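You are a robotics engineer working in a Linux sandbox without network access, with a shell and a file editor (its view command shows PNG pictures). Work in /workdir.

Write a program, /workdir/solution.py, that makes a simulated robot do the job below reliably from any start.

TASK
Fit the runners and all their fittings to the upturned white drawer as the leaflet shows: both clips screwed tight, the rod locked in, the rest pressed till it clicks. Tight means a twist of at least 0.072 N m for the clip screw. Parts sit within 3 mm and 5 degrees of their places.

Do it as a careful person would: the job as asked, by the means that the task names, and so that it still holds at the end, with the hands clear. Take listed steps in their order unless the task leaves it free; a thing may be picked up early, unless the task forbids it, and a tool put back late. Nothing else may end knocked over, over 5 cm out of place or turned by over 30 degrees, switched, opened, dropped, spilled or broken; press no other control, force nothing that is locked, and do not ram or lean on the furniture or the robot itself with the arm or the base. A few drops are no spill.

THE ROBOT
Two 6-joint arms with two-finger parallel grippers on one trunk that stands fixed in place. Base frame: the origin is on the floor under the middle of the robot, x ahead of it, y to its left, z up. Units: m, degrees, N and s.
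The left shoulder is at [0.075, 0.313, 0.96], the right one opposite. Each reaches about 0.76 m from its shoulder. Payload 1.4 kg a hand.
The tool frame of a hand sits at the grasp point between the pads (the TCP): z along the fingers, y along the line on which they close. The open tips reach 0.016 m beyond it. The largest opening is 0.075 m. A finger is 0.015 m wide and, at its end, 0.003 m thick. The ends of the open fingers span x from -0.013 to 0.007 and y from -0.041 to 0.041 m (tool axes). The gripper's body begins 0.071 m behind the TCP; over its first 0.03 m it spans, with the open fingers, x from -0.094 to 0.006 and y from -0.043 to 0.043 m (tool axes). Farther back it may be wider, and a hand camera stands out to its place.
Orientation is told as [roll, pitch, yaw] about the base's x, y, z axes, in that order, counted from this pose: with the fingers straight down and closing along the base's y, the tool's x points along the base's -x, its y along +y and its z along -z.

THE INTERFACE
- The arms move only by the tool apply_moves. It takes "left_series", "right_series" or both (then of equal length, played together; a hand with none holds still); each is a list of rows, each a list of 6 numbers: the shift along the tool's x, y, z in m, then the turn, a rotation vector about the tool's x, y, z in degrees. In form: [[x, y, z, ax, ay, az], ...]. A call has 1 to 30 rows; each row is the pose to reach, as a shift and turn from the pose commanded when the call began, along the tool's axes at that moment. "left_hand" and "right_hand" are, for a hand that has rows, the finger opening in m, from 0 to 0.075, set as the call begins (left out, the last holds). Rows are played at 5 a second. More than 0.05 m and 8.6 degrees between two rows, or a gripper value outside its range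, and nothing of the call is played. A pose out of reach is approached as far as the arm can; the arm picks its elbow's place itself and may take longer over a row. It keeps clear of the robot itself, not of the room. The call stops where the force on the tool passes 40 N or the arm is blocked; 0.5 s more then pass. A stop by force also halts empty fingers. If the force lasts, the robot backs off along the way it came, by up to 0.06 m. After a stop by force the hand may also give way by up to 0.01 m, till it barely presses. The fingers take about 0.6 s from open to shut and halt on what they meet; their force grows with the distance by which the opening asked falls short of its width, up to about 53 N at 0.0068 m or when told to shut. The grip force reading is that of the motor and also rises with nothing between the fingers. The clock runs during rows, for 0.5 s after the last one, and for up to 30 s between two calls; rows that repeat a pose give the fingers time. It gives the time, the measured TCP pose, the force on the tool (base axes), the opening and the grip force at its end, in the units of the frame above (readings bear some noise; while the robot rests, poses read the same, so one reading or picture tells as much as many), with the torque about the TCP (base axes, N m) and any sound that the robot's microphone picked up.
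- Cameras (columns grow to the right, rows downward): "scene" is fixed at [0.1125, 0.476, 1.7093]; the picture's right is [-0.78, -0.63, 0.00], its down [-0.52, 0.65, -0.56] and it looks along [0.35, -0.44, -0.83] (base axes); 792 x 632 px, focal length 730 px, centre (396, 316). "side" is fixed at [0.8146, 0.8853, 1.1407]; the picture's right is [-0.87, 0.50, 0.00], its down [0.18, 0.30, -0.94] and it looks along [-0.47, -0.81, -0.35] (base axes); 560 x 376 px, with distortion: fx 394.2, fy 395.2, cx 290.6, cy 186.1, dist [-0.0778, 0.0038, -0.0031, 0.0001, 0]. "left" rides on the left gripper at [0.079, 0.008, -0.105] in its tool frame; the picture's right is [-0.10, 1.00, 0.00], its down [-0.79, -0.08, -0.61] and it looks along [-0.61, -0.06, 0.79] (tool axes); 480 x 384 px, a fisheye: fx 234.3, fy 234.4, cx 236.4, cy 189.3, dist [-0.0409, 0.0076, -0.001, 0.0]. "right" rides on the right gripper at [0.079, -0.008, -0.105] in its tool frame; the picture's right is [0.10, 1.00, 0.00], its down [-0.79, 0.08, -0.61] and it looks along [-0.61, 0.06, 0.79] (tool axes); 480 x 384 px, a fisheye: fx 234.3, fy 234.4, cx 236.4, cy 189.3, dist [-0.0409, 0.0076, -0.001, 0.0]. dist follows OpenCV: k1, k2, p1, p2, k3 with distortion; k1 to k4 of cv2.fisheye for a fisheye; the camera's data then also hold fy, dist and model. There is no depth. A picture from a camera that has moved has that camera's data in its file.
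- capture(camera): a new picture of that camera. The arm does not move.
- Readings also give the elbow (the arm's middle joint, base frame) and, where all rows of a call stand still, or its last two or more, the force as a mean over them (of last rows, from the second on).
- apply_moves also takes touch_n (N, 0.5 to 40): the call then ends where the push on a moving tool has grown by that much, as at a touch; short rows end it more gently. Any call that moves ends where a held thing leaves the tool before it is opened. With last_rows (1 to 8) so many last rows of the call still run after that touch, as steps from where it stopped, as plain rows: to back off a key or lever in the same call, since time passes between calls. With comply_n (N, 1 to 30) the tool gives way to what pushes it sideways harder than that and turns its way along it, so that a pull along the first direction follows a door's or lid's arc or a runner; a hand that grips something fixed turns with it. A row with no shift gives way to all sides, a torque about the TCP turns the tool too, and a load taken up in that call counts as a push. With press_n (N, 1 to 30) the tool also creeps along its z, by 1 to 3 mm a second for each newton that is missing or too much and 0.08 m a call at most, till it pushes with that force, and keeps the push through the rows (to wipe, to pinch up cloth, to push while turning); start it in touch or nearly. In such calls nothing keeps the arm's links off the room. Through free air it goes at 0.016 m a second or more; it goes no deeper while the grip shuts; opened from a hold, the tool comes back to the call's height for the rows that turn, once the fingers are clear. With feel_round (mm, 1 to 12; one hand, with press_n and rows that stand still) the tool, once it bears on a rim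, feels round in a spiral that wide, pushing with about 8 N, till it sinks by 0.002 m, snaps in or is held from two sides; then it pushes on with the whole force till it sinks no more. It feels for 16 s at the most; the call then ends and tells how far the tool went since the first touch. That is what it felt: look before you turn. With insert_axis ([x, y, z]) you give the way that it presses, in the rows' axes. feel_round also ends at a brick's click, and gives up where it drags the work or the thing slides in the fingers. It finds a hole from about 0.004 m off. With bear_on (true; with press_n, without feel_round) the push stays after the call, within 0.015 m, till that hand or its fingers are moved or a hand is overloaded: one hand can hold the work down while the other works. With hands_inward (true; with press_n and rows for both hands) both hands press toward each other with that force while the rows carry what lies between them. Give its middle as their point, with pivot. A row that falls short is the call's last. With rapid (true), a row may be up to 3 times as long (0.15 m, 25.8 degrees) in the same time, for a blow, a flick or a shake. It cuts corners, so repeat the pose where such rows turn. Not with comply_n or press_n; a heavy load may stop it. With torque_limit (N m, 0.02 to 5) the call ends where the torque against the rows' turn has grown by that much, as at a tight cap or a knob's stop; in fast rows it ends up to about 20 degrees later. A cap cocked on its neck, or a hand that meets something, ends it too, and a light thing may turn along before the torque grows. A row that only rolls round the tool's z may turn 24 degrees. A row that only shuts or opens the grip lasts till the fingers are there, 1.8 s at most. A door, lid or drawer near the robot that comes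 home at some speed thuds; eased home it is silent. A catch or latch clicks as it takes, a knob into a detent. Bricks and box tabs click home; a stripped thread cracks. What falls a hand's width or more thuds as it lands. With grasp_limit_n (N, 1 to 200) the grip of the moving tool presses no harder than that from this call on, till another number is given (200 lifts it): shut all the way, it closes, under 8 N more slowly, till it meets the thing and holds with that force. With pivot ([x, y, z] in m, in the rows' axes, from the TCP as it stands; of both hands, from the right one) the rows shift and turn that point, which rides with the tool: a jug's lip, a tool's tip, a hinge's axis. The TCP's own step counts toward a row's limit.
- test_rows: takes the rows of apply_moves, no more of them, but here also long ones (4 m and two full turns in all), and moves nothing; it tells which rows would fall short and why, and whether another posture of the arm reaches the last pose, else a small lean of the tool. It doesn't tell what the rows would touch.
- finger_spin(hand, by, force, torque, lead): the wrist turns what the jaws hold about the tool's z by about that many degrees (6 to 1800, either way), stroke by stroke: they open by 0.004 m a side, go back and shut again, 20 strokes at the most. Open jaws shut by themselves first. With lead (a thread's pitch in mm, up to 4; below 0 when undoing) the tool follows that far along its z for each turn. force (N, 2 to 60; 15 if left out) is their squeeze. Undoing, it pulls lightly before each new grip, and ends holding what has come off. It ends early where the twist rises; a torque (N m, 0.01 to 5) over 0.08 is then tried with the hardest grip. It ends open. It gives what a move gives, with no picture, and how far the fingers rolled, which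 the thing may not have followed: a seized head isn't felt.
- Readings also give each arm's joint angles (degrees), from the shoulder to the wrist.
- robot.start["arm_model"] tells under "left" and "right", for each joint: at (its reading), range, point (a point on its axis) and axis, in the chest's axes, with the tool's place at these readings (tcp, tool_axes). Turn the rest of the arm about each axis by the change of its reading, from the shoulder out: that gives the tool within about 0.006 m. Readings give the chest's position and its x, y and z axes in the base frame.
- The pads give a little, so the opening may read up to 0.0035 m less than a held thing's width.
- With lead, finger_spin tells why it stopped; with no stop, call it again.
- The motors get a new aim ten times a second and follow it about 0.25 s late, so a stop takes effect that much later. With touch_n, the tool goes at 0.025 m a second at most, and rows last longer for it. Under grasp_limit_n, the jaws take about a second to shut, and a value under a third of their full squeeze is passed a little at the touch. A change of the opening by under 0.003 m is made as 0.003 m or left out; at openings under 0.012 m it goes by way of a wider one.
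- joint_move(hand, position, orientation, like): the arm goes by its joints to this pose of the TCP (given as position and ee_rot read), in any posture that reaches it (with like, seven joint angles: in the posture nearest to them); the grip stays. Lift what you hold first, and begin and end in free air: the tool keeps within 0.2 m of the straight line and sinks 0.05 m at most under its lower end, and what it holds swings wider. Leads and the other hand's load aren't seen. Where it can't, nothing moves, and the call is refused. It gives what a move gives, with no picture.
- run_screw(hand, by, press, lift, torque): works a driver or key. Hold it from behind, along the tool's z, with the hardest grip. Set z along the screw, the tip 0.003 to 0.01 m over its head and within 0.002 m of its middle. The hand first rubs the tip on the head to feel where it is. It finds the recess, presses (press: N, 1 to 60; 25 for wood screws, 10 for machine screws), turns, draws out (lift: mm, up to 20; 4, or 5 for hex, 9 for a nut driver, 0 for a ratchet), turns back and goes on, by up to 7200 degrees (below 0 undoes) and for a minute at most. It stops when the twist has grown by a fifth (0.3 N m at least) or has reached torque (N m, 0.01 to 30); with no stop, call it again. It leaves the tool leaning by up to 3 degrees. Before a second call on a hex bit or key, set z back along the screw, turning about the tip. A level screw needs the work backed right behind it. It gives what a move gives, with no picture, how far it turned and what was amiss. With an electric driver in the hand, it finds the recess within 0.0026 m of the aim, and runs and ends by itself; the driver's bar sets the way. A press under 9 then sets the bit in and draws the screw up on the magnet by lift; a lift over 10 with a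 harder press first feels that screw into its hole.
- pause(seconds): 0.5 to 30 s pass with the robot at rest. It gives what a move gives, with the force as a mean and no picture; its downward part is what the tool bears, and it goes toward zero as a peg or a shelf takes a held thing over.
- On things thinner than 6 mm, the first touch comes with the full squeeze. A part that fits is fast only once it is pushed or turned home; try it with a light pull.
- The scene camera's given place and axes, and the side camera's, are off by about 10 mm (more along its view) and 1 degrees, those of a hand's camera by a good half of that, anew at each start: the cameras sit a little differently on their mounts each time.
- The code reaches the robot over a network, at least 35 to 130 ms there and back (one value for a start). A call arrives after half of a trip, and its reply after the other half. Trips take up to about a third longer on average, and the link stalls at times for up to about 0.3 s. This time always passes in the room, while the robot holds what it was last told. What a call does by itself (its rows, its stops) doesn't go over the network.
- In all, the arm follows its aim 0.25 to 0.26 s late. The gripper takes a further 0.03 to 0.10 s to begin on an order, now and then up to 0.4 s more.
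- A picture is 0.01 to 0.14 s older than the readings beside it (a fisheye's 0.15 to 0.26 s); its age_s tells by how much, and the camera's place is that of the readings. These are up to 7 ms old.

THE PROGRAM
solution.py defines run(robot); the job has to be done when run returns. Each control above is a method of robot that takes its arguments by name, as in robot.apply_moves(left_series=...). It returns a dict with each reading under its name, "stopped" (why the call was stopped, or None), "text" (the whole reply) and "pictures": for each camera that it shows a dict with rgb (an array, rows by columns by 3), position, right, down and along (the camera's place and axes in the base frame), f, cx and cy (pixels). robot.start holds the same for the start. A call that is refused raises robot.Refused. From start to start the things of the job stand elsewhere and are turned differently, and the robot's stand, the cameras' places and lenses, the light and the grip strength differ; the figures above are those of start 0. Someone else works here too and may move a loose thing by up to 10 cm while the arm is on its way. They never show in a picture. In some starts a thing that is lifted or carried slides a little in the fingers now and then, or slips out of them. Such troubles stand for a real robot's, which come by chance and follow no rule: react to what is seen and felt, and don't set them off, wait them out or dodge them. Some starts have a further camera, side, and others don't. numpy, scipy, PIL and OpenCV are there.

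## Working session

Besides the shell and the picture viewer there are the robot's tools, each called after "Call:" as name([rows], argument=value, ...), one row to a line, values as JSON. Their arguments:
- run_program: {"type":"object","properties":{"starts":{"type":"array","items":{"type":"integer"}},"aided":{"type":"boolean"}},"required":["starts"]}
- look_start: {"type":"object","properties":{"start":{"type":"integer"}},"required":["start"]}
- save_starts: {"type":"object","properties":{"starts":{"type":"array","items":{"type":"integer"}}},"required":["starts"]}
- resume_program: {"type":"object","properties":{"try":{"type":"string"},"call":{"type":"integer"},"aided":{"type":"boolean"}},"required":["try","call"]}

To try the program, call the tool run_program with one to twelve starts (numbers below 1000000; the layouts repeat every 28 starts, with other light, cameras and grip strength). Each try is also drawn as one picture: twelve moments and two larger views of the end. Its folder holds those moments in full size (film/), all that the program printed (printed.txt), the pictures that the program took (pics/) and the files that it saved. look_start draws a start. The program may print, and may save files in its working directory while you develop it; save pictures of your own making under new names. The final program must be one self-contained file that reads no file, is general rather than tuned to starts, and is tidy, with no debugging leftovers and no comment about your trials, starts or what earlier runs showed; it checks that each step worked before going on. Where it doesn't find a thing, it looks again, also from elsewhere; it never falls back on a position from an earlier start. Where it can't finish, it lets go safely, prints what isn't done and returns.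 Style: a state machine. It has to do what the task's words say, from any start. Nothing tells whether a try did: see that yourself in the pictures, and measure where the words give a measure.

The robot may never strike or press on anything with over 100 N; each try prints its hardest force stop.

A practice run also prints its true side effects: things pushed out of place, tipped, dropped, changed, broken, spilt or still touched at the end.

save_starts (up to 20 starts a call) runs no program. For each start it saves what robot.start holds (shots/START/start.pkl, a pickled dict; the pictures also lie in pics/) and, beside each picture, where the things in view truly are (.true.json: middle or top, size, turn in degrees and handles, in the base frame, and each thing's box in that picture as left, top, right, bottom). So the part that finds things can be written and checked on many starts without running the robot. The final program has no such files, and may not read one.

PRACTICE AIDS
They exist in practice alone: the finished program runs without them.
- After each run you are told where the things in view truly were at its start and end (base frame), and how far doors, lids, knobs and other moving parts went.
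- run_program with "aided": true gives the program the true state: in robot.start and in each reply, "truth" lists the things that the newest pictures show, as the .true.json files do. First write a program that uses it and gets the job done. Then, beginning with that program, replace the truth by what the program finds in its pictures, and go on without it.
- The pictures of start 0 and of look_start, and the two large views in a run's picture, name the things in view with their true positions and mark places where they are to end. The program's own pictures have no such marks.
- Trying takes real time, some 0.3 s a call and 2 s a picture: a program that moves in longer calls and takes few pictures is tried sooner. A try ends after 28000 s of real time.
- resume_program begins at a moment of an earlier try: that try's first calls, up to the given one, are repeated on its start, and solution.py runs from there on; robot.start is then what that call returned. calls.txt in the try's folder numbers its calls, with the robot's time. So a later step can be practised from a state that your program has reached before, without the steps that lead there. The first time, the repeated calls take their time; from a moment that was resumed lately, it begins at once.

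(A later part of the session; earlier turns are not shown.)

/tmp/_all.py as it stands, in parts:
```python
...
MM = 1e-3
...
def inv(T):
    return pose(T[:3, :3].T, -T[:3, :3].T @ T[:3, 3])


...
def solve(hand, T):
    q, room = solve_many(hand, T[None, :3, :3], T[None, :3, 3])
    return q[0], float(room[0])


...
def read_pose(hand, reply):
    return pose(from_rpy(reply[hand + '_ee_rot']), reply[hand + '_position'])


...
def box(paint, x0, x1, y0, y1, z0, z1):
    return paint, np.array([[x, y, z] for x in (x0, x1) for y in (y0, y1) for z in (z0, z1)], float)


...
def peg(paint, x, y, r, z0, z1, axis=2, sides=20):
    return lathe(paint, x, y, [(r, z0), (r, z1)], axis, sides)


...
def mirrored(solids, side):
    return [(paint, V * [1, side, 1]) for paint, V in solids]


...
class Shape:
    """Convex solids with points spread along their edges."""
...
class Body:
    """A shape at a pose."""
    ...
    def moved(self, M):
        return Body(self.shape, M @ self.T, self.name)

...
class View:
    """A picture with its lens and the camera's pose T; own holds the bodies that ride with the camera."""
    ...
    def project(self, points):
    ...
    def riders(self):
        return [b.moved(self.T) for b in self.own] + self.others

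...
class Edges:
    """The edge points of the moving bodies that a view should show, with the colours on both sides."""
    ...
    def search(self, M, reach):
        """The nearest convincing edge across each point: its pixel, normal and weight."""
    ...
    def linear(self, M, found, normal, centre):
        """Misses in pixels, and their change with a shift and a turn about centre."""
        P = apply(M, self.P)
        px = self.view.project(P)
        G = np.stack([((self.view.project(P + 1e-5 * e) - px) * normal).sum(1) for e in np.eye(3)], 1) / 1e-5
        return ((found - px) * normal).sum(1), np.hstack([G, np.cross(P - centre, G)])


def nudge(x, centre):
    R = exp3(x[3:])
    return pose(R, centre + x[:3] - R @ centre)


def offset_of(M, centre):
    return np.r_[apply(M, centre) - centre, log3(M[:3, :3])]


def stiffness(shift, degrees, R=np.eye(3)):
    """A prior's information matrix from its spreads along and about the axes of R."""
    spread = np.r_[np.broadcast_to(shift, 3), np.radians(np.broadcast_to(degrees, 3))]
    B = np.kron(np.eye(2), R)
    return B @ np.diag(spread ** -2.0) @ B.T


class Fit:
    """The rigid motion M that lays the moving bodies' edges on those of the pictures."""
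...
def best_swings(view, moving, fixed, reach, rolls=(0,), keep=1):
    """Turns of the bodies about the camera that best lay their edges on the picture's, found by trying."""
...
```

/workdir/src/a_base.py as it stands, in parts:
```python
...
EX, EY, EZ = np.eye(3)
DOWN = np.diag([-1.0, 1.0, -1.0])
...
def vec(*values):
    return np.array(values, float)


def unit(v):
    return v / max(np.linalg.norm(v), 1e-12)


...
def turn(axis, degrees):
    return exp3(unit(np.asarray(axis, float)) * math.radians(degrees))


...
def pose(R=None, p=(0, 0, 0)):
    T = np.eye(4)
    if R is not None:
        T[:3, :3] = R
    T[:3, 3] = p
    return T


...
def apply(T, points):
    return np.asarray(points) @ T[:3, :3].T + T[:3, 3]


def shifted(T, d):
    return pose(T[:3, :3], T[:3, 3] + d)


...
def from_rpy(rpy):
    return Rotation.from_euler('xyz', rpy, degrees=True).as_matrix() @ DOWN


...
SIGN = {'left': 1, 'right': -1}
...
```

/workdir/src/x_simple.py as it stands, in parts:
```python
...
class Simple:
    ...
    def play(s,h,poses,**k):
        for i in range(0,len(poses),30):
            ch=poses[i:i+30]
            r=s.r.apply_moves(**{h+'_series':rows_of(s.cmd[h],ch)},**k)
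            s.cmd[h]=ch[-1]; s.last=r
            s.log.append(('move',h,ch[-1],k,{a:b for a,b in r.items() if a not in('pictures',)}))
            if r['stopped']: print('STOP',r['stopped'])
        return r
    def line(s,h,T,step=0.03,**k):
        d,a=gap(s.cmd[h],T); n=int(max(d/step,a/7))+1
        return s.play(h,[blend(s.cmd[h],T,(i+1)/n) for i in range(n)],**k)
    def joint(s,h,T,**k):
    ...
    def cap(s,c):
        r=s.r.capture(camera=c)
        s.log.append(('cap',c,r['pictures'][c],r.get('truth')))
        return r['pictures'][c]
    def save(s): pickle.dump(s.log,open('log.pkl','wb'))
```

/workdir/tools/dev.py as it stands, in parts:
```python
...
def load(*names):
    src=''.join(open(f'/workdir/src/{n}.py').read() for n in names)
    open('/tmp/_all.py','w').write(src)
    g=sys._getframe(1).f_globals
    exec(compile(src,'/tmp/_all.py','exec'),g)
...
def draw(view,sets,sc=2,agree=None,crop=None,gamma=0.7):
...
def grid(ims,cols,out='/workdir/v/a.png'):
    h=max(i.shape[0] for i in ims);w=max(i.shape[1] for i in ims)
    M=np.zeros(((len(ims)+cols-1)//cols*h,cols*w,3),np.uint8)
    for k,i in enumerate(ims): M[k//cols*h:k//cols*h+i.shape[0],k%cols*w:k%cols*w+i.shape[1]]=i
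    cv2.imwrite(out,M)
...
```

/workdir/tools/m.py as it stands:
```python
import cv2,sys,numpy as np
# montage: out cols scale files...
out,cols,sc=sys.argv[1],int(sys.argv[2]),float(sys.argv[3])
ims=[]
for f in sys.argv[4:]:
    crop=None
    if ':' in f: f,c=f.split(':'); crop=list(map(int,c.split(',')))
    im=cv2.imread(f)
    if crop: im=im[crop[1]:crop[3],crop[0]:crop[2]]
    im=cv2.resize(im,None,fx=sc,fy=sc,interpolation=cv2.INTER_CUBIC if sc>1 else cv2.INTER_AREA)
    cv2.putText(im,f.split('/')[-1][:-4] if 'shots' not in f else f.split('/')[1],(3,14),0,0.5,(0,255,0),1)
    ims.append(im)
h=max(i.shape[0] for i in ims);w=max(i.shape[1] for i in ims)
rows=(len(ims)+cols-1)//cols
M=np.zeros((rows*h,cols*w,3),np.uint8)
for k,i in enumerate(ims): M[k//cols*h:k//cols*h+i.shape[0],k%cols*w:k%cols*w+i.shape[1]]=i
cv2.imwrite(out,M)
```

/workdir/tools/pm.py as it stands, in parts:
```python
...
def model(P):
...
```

View /workdir/v/a.png

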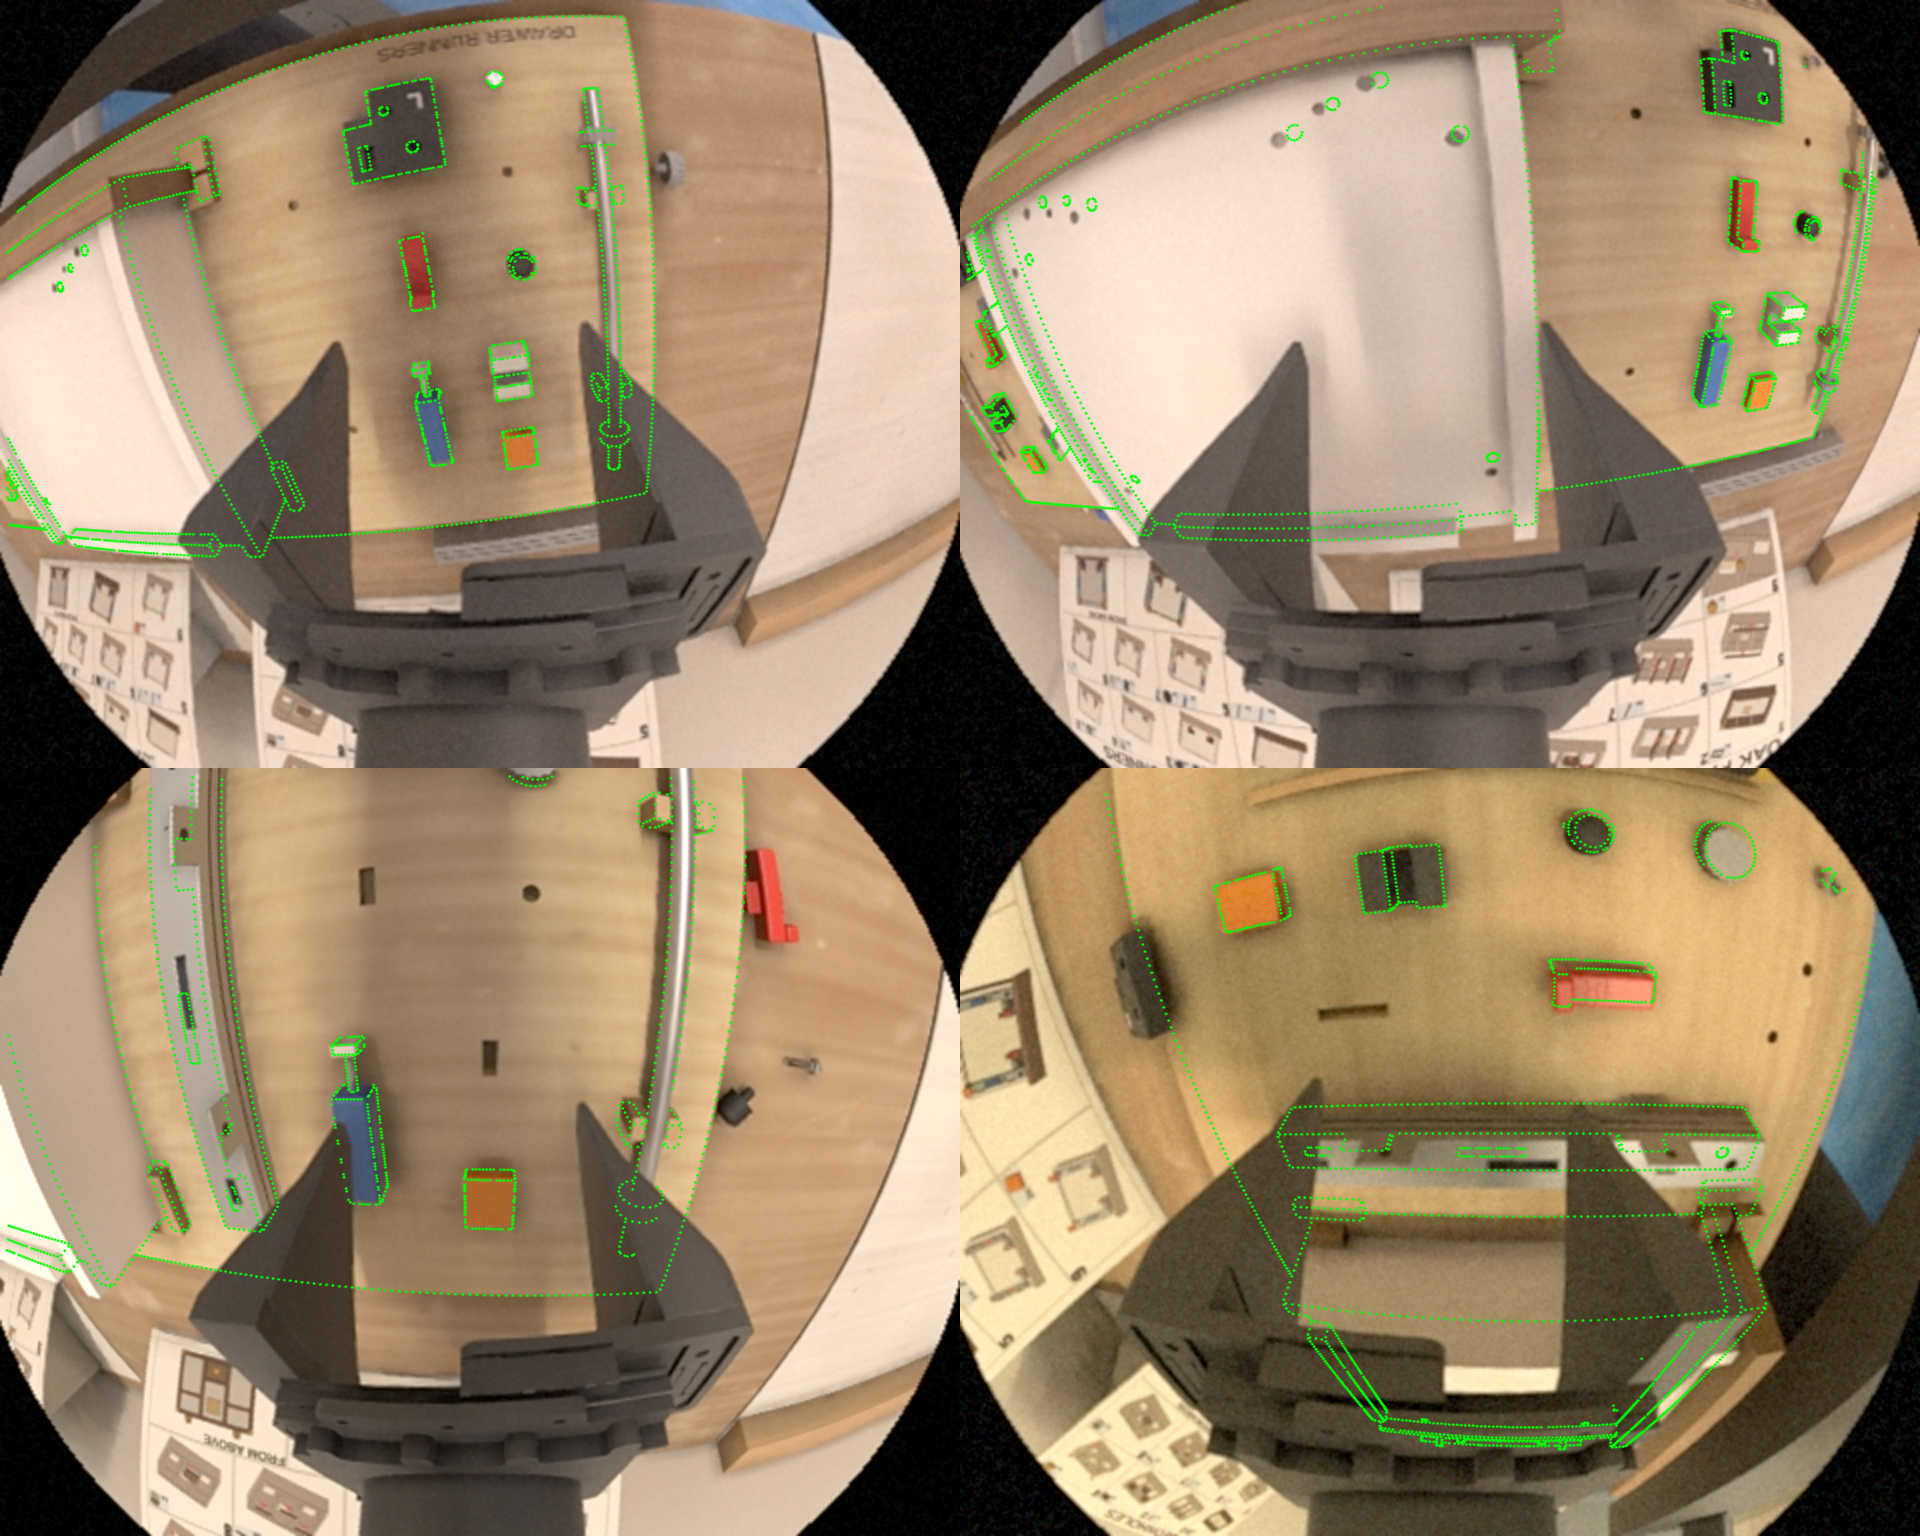

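```bash
cd /workdir; cat > src/x_survey3.py <<'E'
def frame(z,xhint):
    z=unit(vec(*z));x=unit(vec(*xhint)-z*(z@vec(*xhint)));return np.c_[x,np.cross(z,x),z]
def run(robot):
    S=Simple(robot)
    rod=[t for t in robot.start['truth'] if t['name']=='pinion rod'][0]['centre']
    c=vec(rod[0],rod[1]-0.3955,0.72)
    for h in SIGN: S.joint(h,pose(DOWN,[0.25,0.45*SIGN[h],0.95]))
    for h in SIGN:
        sg=SIGN[h]
        S.joint(h,pose(from_rpy([0,0,-30*sg]),c+vec(-0.06,0.05*sg,0.15)))
        for w in (0.075,0.05,0.025,0.0,0.075):
            S.play(h,[S.cmd[h]]*4,**{h+'_hand':w}); S.cap(h)
        for (x,y,z,pi,ro,ya) in [(-0.04,0.09,0.13,20,0,0),(-0.06,0.08,0.13,0,0,-70),(-0.06,0.12,0.13,0,0,50),(0.0,0.1,0.13,0,0,-60),(0.08,0.1,0.13,-10,0,-60),(0.1,0.12,0.13,-15,0,40),(0.14,0.12,0.14,-25,0,0),
              (0.0,0.22,0.13,10,0,0),(0.0,0.2,0.13,-35,0,-70),(0.09,0.2,0.13,-35,0,-70),(-0.07,0.2,0.13,-35,0,-70),(-0.07,0.26,0.13,-35,0,-70),(0.03,0.26,0.13,-35,0,-70),(0.03,0.30,0.13,-15,0,60),(-0.05,0.28,0.13,-15,0,60),(0.08,0.25,0.13,-15,0,60)]:
            T=pose(from_rpy([0,0,ya*sg])@DOWN.T@from_rpy([ro,pi,0]),c+vec(x,y*sg,z))
            if S.joint(h,T) is not None: S.play(h,[T]); S.cap(h)
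        S.joint(h,pose(DOWN,[0.25,0.45*sg,0.95]))
    S.joint('left',pose(frame((0.6,-0.8,0),(0,0,-1)),c+vec(-0.06,0.1,0.28)))
    A=pose(frame((0.6,-0.8,0),(0,0,-1)),c+vec(-0.02,-0.02,0.24))
    S.joint('left',A)
    for roll in (0,50,100,-50,-100):
        S.joint('left',A@pose(turn(EZ,roll)))
        for B in (pose(frame((0.2,0.95,-0.2),(-1,0,0)),c+vec(0.02,-0.13,0.26)),pose(frame((0.2,0.6,-0.75),(-1,0,0)),c+vec(0.0,-0.1,0.33))):
            if S.joint('right',B) is not None: S.play('right',[B]); S.cap('right'); S.cap('left')
    S.save()
E
cat src/a_base.py src/x_simple.py src/x_survey3.py > solution.py
```

```text
(no output)
```

Call:
run_program(starts=[10], aided=true)

```text
start 10: the program ran to its end; ended at 168 s after 154 calls; force stops 0; side effects: none; picture: runs/008_start10/film.png
truly, at the start (base frame, m): left locking clip middle [0.338, 0.22, 0.741], turned -90.0 degrees; right locking clip middle [0.338, -0.35, 0.741], turned -90.0 degrees; pinion rod middle [0.453, 0.33, 0.756], turned 0.0 degrees; clip screw middle [0.318, 0.28, 0.739], turned -90.0 degrees; release lever middle [0.422, 0.22, 0.743], turned -90.0 degrees; height wheel middle [0.373, 0.28, 0.739], turned -90.0 degrees; left runner middle [0.453, 0.147, 0.754], turned -90.0 degrees; end buffer middle [0.428, 0.28, 0.741], turned -90.0 degrees; soft close damper middle [0.519, 0.21, 0.743], turned -90.0 degrees; white rod bearing middle [0.493, 0.265, 0.746], turned -90.0 degrees; rod lock middle [0.496, 0.379, 0.727], turned -1.0 degrees; clip screw middle [0.318, -0.41, 0.739], turned -90.0 degrees; release lever middle [0.422, -0.35, 0.743], turned -90.0 degrees; height wheel middle [0.265, -0.209, 0.731], turned -72.0 degrees; right runner middle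 [0.453, -0.277, 0.754], turned -90.0 degrees; end buffer middle [0.388, -0.51, 0.728], turned 17.0 degrees
truly, at the end (base frame, m): left locking clip middle [0.338, 0.22, 0.741], turned -90.0 degrees; right locking clip middle [0.338, -0.35, 0.741], turned -90.0 degrees; pinion rod middle [0.453, 0.33, 0.756], turned 0.0 degrees; clip screw middle [0.318, 0.28, 0.739], turned -90.0 degrees; release lever middle [0.422, 0.22, 0.743], turned -90.0 degrees; height wheel middle [0.373, 0.28, 0.739], turned -90.0 degrees; left runner middle [0.453, 0.147, 0.754], turned -90.0 degrees; end buffer middle [0.428, 0.28, 0.741], turned -90.0 degrees; soft close damper middle [0.519, 0.21, 0.743], turned -90.0 degrees; white rod bearing middle [0.493, 0.265, 0.746], turned -90.0 degrees; rod lock middle [0.496, 0.379, 0.727], turned 0.0 degrees; release lever middle [0.422, -0.35, 0.743], turned -90.0 degrees; height wheel middle [0.265, -0.209, 0.731], turned -72.0 degrees; right runner middle [0.453, -0.277, 0.754], turned -90.0 degrees; soft close damper middle [0.518, -0.34, 0.743], turned -90.0 degrees; black rod bearing middle [0.493, -0.395, 0.746], turned -90.0 degrees
unreachable left [0.413  0.0245 0.85  ] -65.2772274554672
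unreachable left [0.533  0.0345 0.85  ] -66.2591001355816
unreachable left [0.553  0.0545 0.85  ] -64.42680737170892
unreachable left [0.593  0.0545 0.86  ] -37.887294767970985
unreachable right [ 0.413  -0.1555  0.85  ] -0.019502454988641064
```

```bash
cd /workdir; python3 tools/m.py v/b.png 4 1 $(ls runs/008*/pics/*left.png | sed -n '2,5p') $(ls runs/008*/pics/*right.png | tail -8); ls runs/008*/pics/*.png | xargs -n1 basename | tr '\n' ' '
```

```text
000_left.png 000_right.png 000_scene.png 000_side.png 007_left.png 009_left.png 011_left.png 014_left.png 016_left.png 019_left.png 023_left.png 027_left.png 030_left.png 034_left.png 037_left.png 041_left.png 044_left.png 047_left.png 051_left.png 054_left.png 058_left.png 063_right.png 065_right.png 067_right.png 070_right.png 072_right.png 076_right.png 080_right.png 083_right.png 087_right.png 091_right.png 094_right.png 098_right.png 101_right.png 105_right.png 108_right.png 112_right.png 115_right.png 119_right.png 122_right.png 125_right.png 134_right.png 135_left.png 138_right.png 139_left.png 144_right.png 145_left.png 148_right.png 149_left.png 154_right.png 155_left.png 158_right.png 159_left.png 164_right.png 165_left.png 168_right.png 169_left.png 174_right.png 175_left.png 178_right.png 179_left.png 
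```

View /workdir/v/b.png

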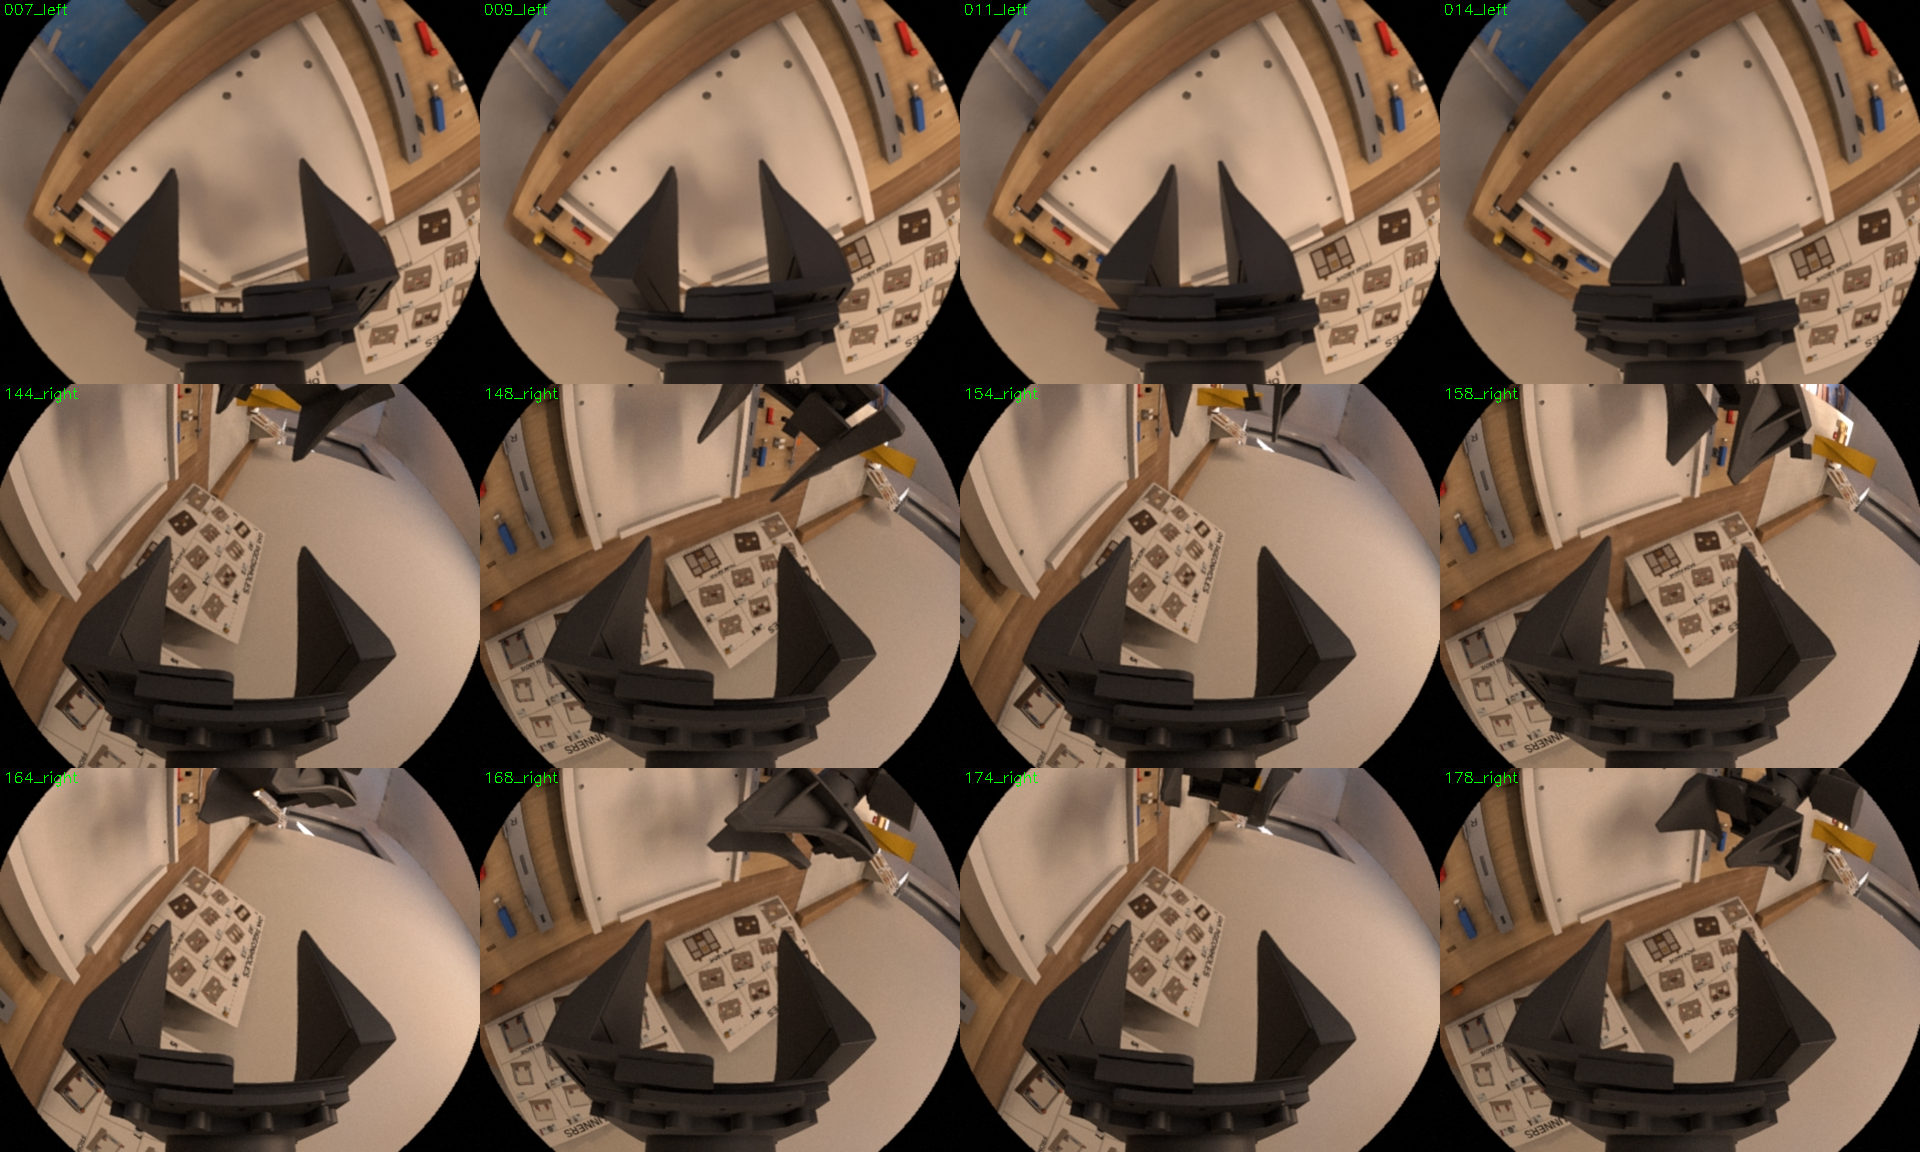

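```bash
cd /workdir; cat > src/x_survey3.py <<'E'
def frame(z,xhint):
    z=unit(vec(*z));x=unit(vec(*xhint)-z*(z@vec(*xhint)));return np.c_[x,np.cross(z,x),z]
def run(robot):
    S=Simple(robot)
    c=vec(0.453,-0.0655,0.72)
    for h in SIGN: S.joint(h,pose(DOWN,[0.25,0.45*SIGN[h],0.95]))
    A=pose(frame((0.6,-0.8,0),(0,0,-1)),c+vec(0.02,0.0,0.26))
    S.joint('left',shifted(A,vec(-0.05,0.1,0.04)))
    for roll in (0,45,90,115,-45,-90,-115):
        T=A@pose(turn(EZ,roll)); S.joint('left',T)
        tgt=apply(T,vec(-0.025,0,-0.035))
        for z,d in (((0.45,0.85,-0.25),0.12),((0.0,1,-0.25),0.10)):
            R=frame(z,(-1,0,0))
            B=pose(R,tgt-R@vec(0.0,0,d))
            if S.joint('right',B) is not None: S.play('right',[B]); S.cap('right')
        S.line('right',shifted(S.cmd['right'],vec(0,-0.06,0)))
    S.cap('left')
    S.save()
E
cat src/a_base.py src/x_simple.py src/x_survey3.py > solution.py
```

```text
(no output)
```

Call:
run_program(starts=[10])

```text
start 10: the program ran to its end; ended at 72 s after 60 calls; force stops 0; side effects: none; picture: runs/009_start10/film.png
truly, at the start (base frame, m): left locking clip middle [0.338, 0.22, 0.741], turned -90.0 degrees; right locking clip middle [0.338, -0.35, 0.741], turned -90.0 degrees; pinion rod middle [0.453, 0.33, 0.756], turned 0.0 degrees; clip screw middle [0.318, 0.28, 0.739], turned -90.0 degrees; release lever middle [0.422, 0.22, 0.743], turned -90.0 degrees; height wheel middle [0.373, 0.28, 0.739], turned -90.0 degrees; left runner middle [0.453, 0.147, 0.754], turned -90.0 degrees; end buffer middle [0.428, 0.28, 0.741], turned -90.0 degrees; soft close damper middle [0.519, 0.21, 0.743], turned -90.0 degrees; white rod bearing middle [0.493, 0.265, 0.746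], turned -90.0 degrees; rod lock middle [0.496, 0.379, 0.727], turned -1.0 degrees; clip screw middle [0.318, -0.41, 0.739], turned -90.0 degrees; release lever middle [0.422, -0.35, 0.743], turned -90.0 degrees; height wheel middle [0.265, -0.209, 0.731], turned -72.0 degrees; right runner middle [0.453, -0.277, 0.754], turned -90.0 degrees; end buffer middle [0.388, -0.51, 0.728], turned 17.0 degrees
truly, at the end (base frame, m): left locking clip middle [0.338, 0.22, 0.741], turned -90.0 degrees; right locking clip middle [0.338, -0.35, 0.741], turned -90.0 degrees; pinion rod middle [0.453, 0.33, 0.756], turned 0.0 degrees; clip screw middle [0.318, 0.28, 0.739], turned -90.0 degrees; release lever middle [0.422, 0.22, 0.743], turned -90.0 degrees; height wheel middle [0.373, 0.28, 0.739], turned -90.0 degrees; left runner middle [0.453, 0.147, 0.754], turned -90.0 degrees; end buffer middle [0.428, 0.28, 0.741], turned -90.0 degrees; soft close damper middle [0.519, 0.21, 0.743], turned -90.0 degrees; white rod bearing middle [0.493, 0.265, 0.746], turned -90.0 degrees; rod lock middle [0.496, 0.379, 0.727], turned -1.0 degrees; release lever middle [0.422, -0.35, 0.743], turned -90.0 degrees; height wheel middle [0.265, -0.209, 0.731], turned -72.0 degrees; right runner middle [0.453, -0.277, 0.754], turned -90.0 degrees; soft close damper middle [0.518, -0.34, 0.743], turned -90.0 degrees; black rod bearing middle [0.493, -0.395, 0.746], turned -90.0 degrees
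```

```bash
cd /workdir; python3 tools/m.py v/b.png 5 1.3 $(ls runs/009*/pics/*right.png | tail -n +2 | sed 's/$/:100,0,380,230/')
```

```text
(no output)
```

View /workdir/v/b.png

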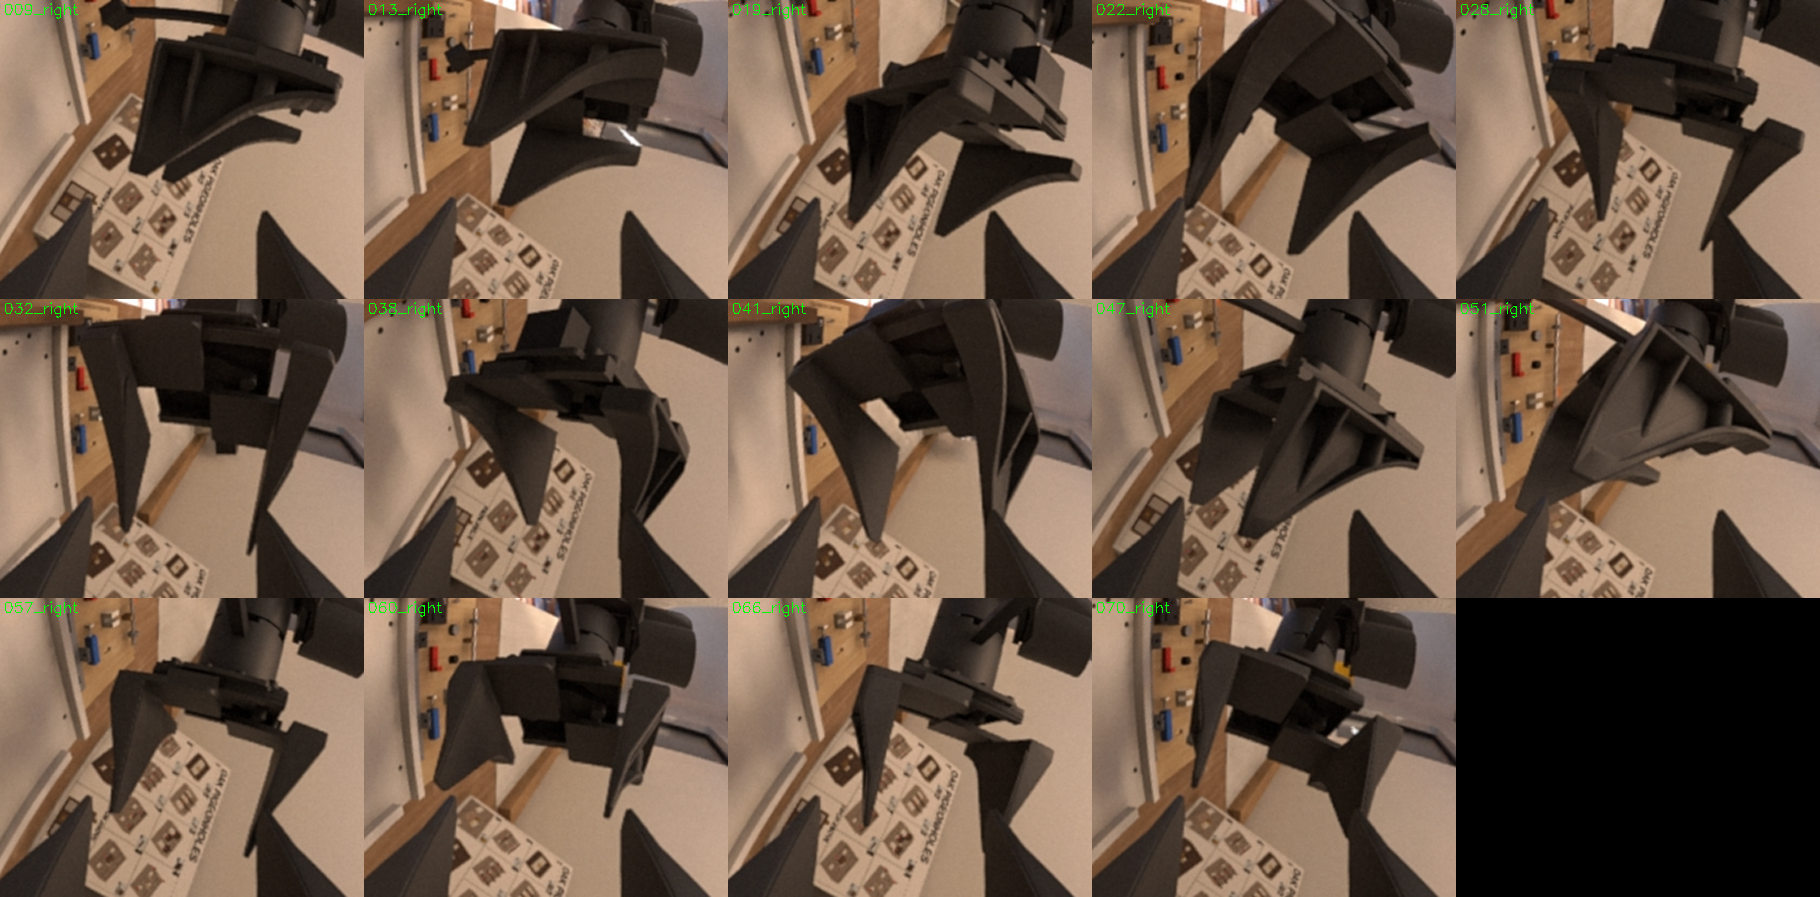

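```bash
cd /workdir; cat > tools/ba.py <<'E'
def verts(model,P):
    return {n:(np.vstack([V for _,V in s])*MM,np.array(o)*MM) for n,(s,o) in model(P).items()}
def adjust(model,mk,P,Pprior,sig,groups,reach,refit=(3,2)):
    """groups: dict(views=[(view, [(name,T)], [(name,T)] fixed)], M, centre, prior). One Gauss-Newton step on P."""
    names=list(P); base=verts(model,P); B=mk(P)
    dV={n:np.zeros((len(names),)+base[n][0].shape,np.float32) for n in base}; dO={n:np.zeros((len(names),3)) for n in base}
    for i,k in enumerate(names):
        Q=dict(P);Q[k]+=0.01; b=verts(model,Q)
        for n in base: dV[n][i]=(b[n][0]-base[n][0])/0.01; dO[n][i]=(b[n][1]-base[n][1])/0.01
    H=np.diag([1/sig(k)**2 for k in names]); g=H@np.array([Pprior[k]-P[k] for k in names]); sc=[]
    for G in groups:
        Hpp=G['prior'].copy();Hpk=np.zeros((6,len(names)));Hkk=np.zeros((len(names),)*2);gk=np.zeros(len(names))
        mk_=lambda L:[Body(B[n].shape,T@B[n].T,n) for n,T in L]
        if len(G['views'])==1 and refit:
            v,mv,fx=G['views'][0]; F=Fit([v],mk_(mv),mk_(fx),G['centre'],G['prior'],G['M'],refit); G['M']=F.M; G['score']=F.score
        if G.get('score',1)<G.get('min',0): continue
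        gp=-G['prior']@offset_of(G['M'],G['centre']); piv=apply(G['M'],G['centre']); tot=[]
        for v,mv,fx in G['views']:
            bs=[b.moved(G['M']) for b in mk_(mv)]
            e=Edges(v,bs,[b.moved(G['M']) for b in mk_(fx)]+v.riders(),2000)
            if len(e)<5: continue
            px,nrm,merit=e.search(np.eye(4),reach); miss,J=e.linear(np.eye(4),px,nrm,piv)
            w=merit*e.weight/(1+(miss/max(0.5,0.4*reach))**2)**2/(0.35**2*4)
            K=np.zeros((len(e),len(names)))
            for j,b in enumerate(bs):
                m=np.flatnonzero(e.ids[:,0]==j)
                if not len(m): continue
                s=b.shape;i=e.ids[m,2];Gl=J[m,:3]@b.T[:3,:3]
                d=dV[b.name][:,s.a[i]]*(1-s.t[i])+dV[b.name][:,s.b[i]]*s.t[i]+dO[b.name][:,None]
                K[m]=(d*Gl).sum(2).T
            Hpp+=J.T@(J*w[:,None]);Hpk+=J.T@(K*w[:,None]);Hkk+=K.T@(K*w[:,None]);gp+=J.T@(w*miss);gk+=K.T@(w*miss)
            tot.append((merit*np.exp(-0.5*(miss/0.7)**2))@e.weight/e.weight.sum())
        X=np.linalg.solve(Hpp,np.c_[Hpk,gp]); H+=Hkk-Hpk.T@X[:,:-1]; g+=gk-Hpk.T@X[:,-1]; G['X']=X; G['piv']=piv; sc.append(np.mean(tot)); G['score']=np.mean(tot)
    d=np.linalg.solve(H,g)
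    for G in groups:
        if 'X' in G: X=G.pop('X'); G['M']=nudge(X[:,-1]-X[:,:-1]@d,G['piv'])@G['M']
    for k,x in zip(names,d): P[k]=float(P[k]+x)
    return np.mean(sc),len(sc),dict(zip(names,np.sqrt(np.diag(np.linalg.inv(H)))))
E
cat > tools/gm.py <<'E'
from types import SimpleNamespace as NS
ZS=[16,8,-4,-18,-34,-48,-62,-71]
G0={}
for i,(xn,xf,yi,yo,yf) in enumerate([(7,-3,0,3,3),(7,-8,0,4,4),(6,-15,0,6,6),(6,-24,0.5,11,10),(6,-40,1.5,17,15),(6,-60,2,22,19),(6,-90,3,24,22),(6,-90,3,24,22)]):
    G0.update({f'xn{i}':xn,f'xf{i}':xf,f'yi{i}':yi,f'yj{i}':yi,f'yo{i}':yo,f'yf{i}':yf})
G0.update(z0=16,sx1=-5,sx0=-42,sz1=-63,sz0=-75,sy=-40,bx1=-6,bx0=-82,by=44,bz1=-74,bz0=-88,cr=29,cz=-165,px1=-10,py=38,pz0=-96)
def gmodel(P):
    p=NS(**P);zs=[p.z0]+ZS[1:]
    sec=lambda i:[[P[f'xn{i}'],P[f'yi{i}'],zs[i]],[P[f'xn{i}'],P[f'yo{i}'],zs[i]],[P[f'xf{i}'],P[f'yj{i}'],zs[i]],[P[f'xf{i}'],P[f'yf{i}'],zs[i]]]
    fin=[('hand',np.array(sec(i)+sec(i+1),float)) for i in range(len(zs)-1)]
    A=fin+[box('hand',p.sx0,p.sx1,p.sy,20,p.sz0,p.sz1)]
    Bf=mirrored(fin+[box('hand',-88-p.sx1,-88-p.sx0,p.sy,20,p.sz0,p.sz1)],-1)
    body=[box('hand',p.bx0,p.bx1,-p.by,p.by,p.bz0,p.bz1),box('hand',-88-p.px1,p.px1,-p.py,p.py,p.pz0,p.bz0),peg('hand',-44,0,p.cr,p.cz,p.pz0)]
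    M={}
    for h,g in SIGN.items():
        M['A'+h]=(mirrored(A,g),(0,0,0));M['B'+h]=(mirrored(Bf,g),(0,0,0));M['C'+h]=(body,(0,0,0))
    return M
def gbodies(P): return {n:Body(Shape(s,2),np.eye(4),n) for n,(s,o) in gmodel(P).items()}
def glist(h,w,T=np.eye(4)):
    g=SIGN[h];return [('A'+h,T@pose(None,[0,g*w/2,0])),('B'+h,T@pose(None,[0,-g*w/2,0])),('C'+h,T)]
def nominal(h):
    g=SIGN[h];a=unit(vec(-0.6085,-0.06*g,0.7914));r=unit(np.cross(vec(0,0,1),a))*-1;return pose(np.c_[r,np.cross(a,r),a],[0.0794,0.0078*g,-0.1047])
def moves_of(run):
    L=pickle.load(open(run+'/log.pkl','rb'));out=[];last=None;cmd={}
    for x in L:
        if x[0]=='move': last=x[4];cmd=dict(cmd);cmd[x[1]]=x[2]
        else: out.append((x[1],x[2],last,cmd))
    return out
E
cat > tools/c.py <<'E'
from dev import *
load('a_base','b_shapes','c_vision')
exec(open('tools/gm.py').read());exec(open('tools/ba.py').read())
print(nominal('left')[:3])
groups=[];I=np.eye(4);P=dict(G0);B=gbodies(P)
mk=lambda L:[Body(B[n].shape,T,n) for n,T in L]
def own(p,h,w):
    v=View(p);v.T=nominal(h);return (v,glist(h,w),[])
def init(G,r=14):
    v,mv,_=G['views'][0];M=best_swings(v,mk(mv),[],r)[0]
    G['M']=Fit([v],mk(mv),[],G['centre'],G['prior'],M,(10,8,6,4)).M
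for s in range(0,30,2):
    st=pickle.load(open(f'shots/{s}/start.pkl','rb'))
    for h in SIGN:
        G=dict(views=[own(st['pictures'][h],h,0.0749)],centre=nominal(h)[:3,3],prior=stiffness(0.003,0.5));init(G);groups.append(G)
C=moves_of('runs/008_start10')
for h in SIGN:
    L=[c for c in C if c[0]==h][:4]
    G=dict(views=[own(c[1],h,c[2][h+'_grip_width']) for c in L],centre=nominal(h)[:3,3],prior=stiffness(0.003,0.5));init(G);groups.append(G)
n=len(groups)
for c in moves_of('runs/009_start10'):
    if c[0]!='right':continue
    v=View(c[1]);T=read_pose('left',c[2]);v.own=[b.moved(inv(groups[n-1]['M'])).moved(inv(nominal('right'))) for b in mk(glist('right',0.075))]
    G=dict(views=[(v,glist('left',0.0749,T),[])],centre=T[:3,3],prior=stiffness(0.02,4));init(G,40);groups.append(G)
sig=lambda k:6 if k[:2]!='yi' and k[:2]!='yj' else (0.05 if k[2] in '01' else 2)
for r in (8,8,6,6,5,4,4,3,3,2,2):
    print(r,adjust(gmodel,gbodies,P,G0,sig,groups,r,None)[:2],end=' ')
print({k:round(x,1) for k,x in P.items()})
pickle.dump((P,[G['M'] for G in groups]),open('v/grip.pkl','wb'))
print(np.array([offset_of(G['M'],G['centre']) for G in groups[:30]]).std(0),[round(G['score'],2) for G in groups[n:]])
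B=gbodies(P);ims=[]
for G,k in [(groups[n-2],0),(groups[n-2],2),(groups[n],0),(groups[n+4],0),(groups[n+7],0),(groups[n+11],0)]:
    v,mv,_=G['views'][k];e=Edges(v,[b.moved(G['M']) for b in mk(mv)],v.riders());ims.append(draw(v,[v.project(e.P)],crop=(240,260,320) if len(ims)<2 else (240,100,214),sc=2 if len(ims)<2 else 3))
grid(ims,3)
E
time python3 tools/c.py
```

```text
[[-0.0981 -0.7875 -0.6084  0.0794]
 [ 0.9952 -0.0777 -0.06    0.0078]
 [-0.     -0.6114  0.7913 -0.1047]]
8 (np.float64(0.2429707456524033), 46) 8 (np.float64(0.27024329604982), 46) 6 (np.float64(0.28163318858416236), 46) 6 (np.float64(0.2936850679999596), 46) 5 (np.float64(0.3025101476980781), 46) 4 (np.float64(0.31370944629583014), 46) 4 (np.float64(0.32265575150317233), 46) 3 (np.float64(0.3313296297336457), 46) 3 (np.float64(0.33544440560300787), 46) 2 (np.float64(0.33952654049634545), 46) 2 (np.float64(0.342140514906714), 46) {'xn0': 6.4, 'xf0': -4.3, 'yi0': 0.0, 'yj0': 0.0, 'yo0': 2.9, 'yf0': 3.5, 'xn1': 7.6, 'xf1': -4.9, 'yi1': -0.0, 'yj1': 0.0, 'yo1': 2.8, 'yf1': -0.3, 'xn2': 7.8, 'xf2': -14.5, 'yi2': -0.2, 'yj2': -0.4, 'yo2': 4.8, 'yf2': 3.7, 'xn3': 8.0, 'xf3': -27.2, 'yi3': 0.6, 'yj3': 0.4, 'yo3': 7.2, 'yf3': 6.2, 'xn4': 8.4, 'xf4': -40.8, 'yi4': 1.3, 'yj4': 1.2, 'yo4': 13.5, 'yf4': 12.8, 'xn5': 8.2, 'xf5': -55.3, 'yi5': 2.0, 'yj5': 2.6, 'yo5': 19.6, 'yf5': 18.0, 'xn6': 9.9, 'xf6': -89.9, 'yi6': 3.1, 'yj6': 4.7, 'yo6': 22.7, 'yf6': 24.2, 'xn7': 7.5, 'xf7': -88.4, 'yi7': 3.7, 'yj7': 6.0, 'yo7': 23.0, 'yf7': 15.4, 'z0': 11.5, 'sx1': -3.1, 'sx0': -40.4, 'sz1': -63.9, 'sz0': -74.7, 'sy': -39.9, 'bx1': -6.0, 'bx0': -82.8, 'by': 43.0, 'bz1': -74.1, 'bz0': -86.9, 'cr': 28.6, 'cz': -155.6, 'px1': -14.2, 'py': 38.6, 'pz0': -93.1}
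[0.0037 0.0037 0.003  0.0142 0.0094 0.01  ] [np.float64(0.4), np.float64(0.54), np.float64(0.35), np.float64(0.48), np.float64(0.29), np.float64(0.21), np.float64(0.26), np.float64(0.22), np.float64(0.4), np.float64(0.19), np.float64(0.33), np.float64(0.24), np.float64(0.41), np.float64(0.4)]
real	0m8.302s
user	0m13.106s
sys	0m0.611s
```

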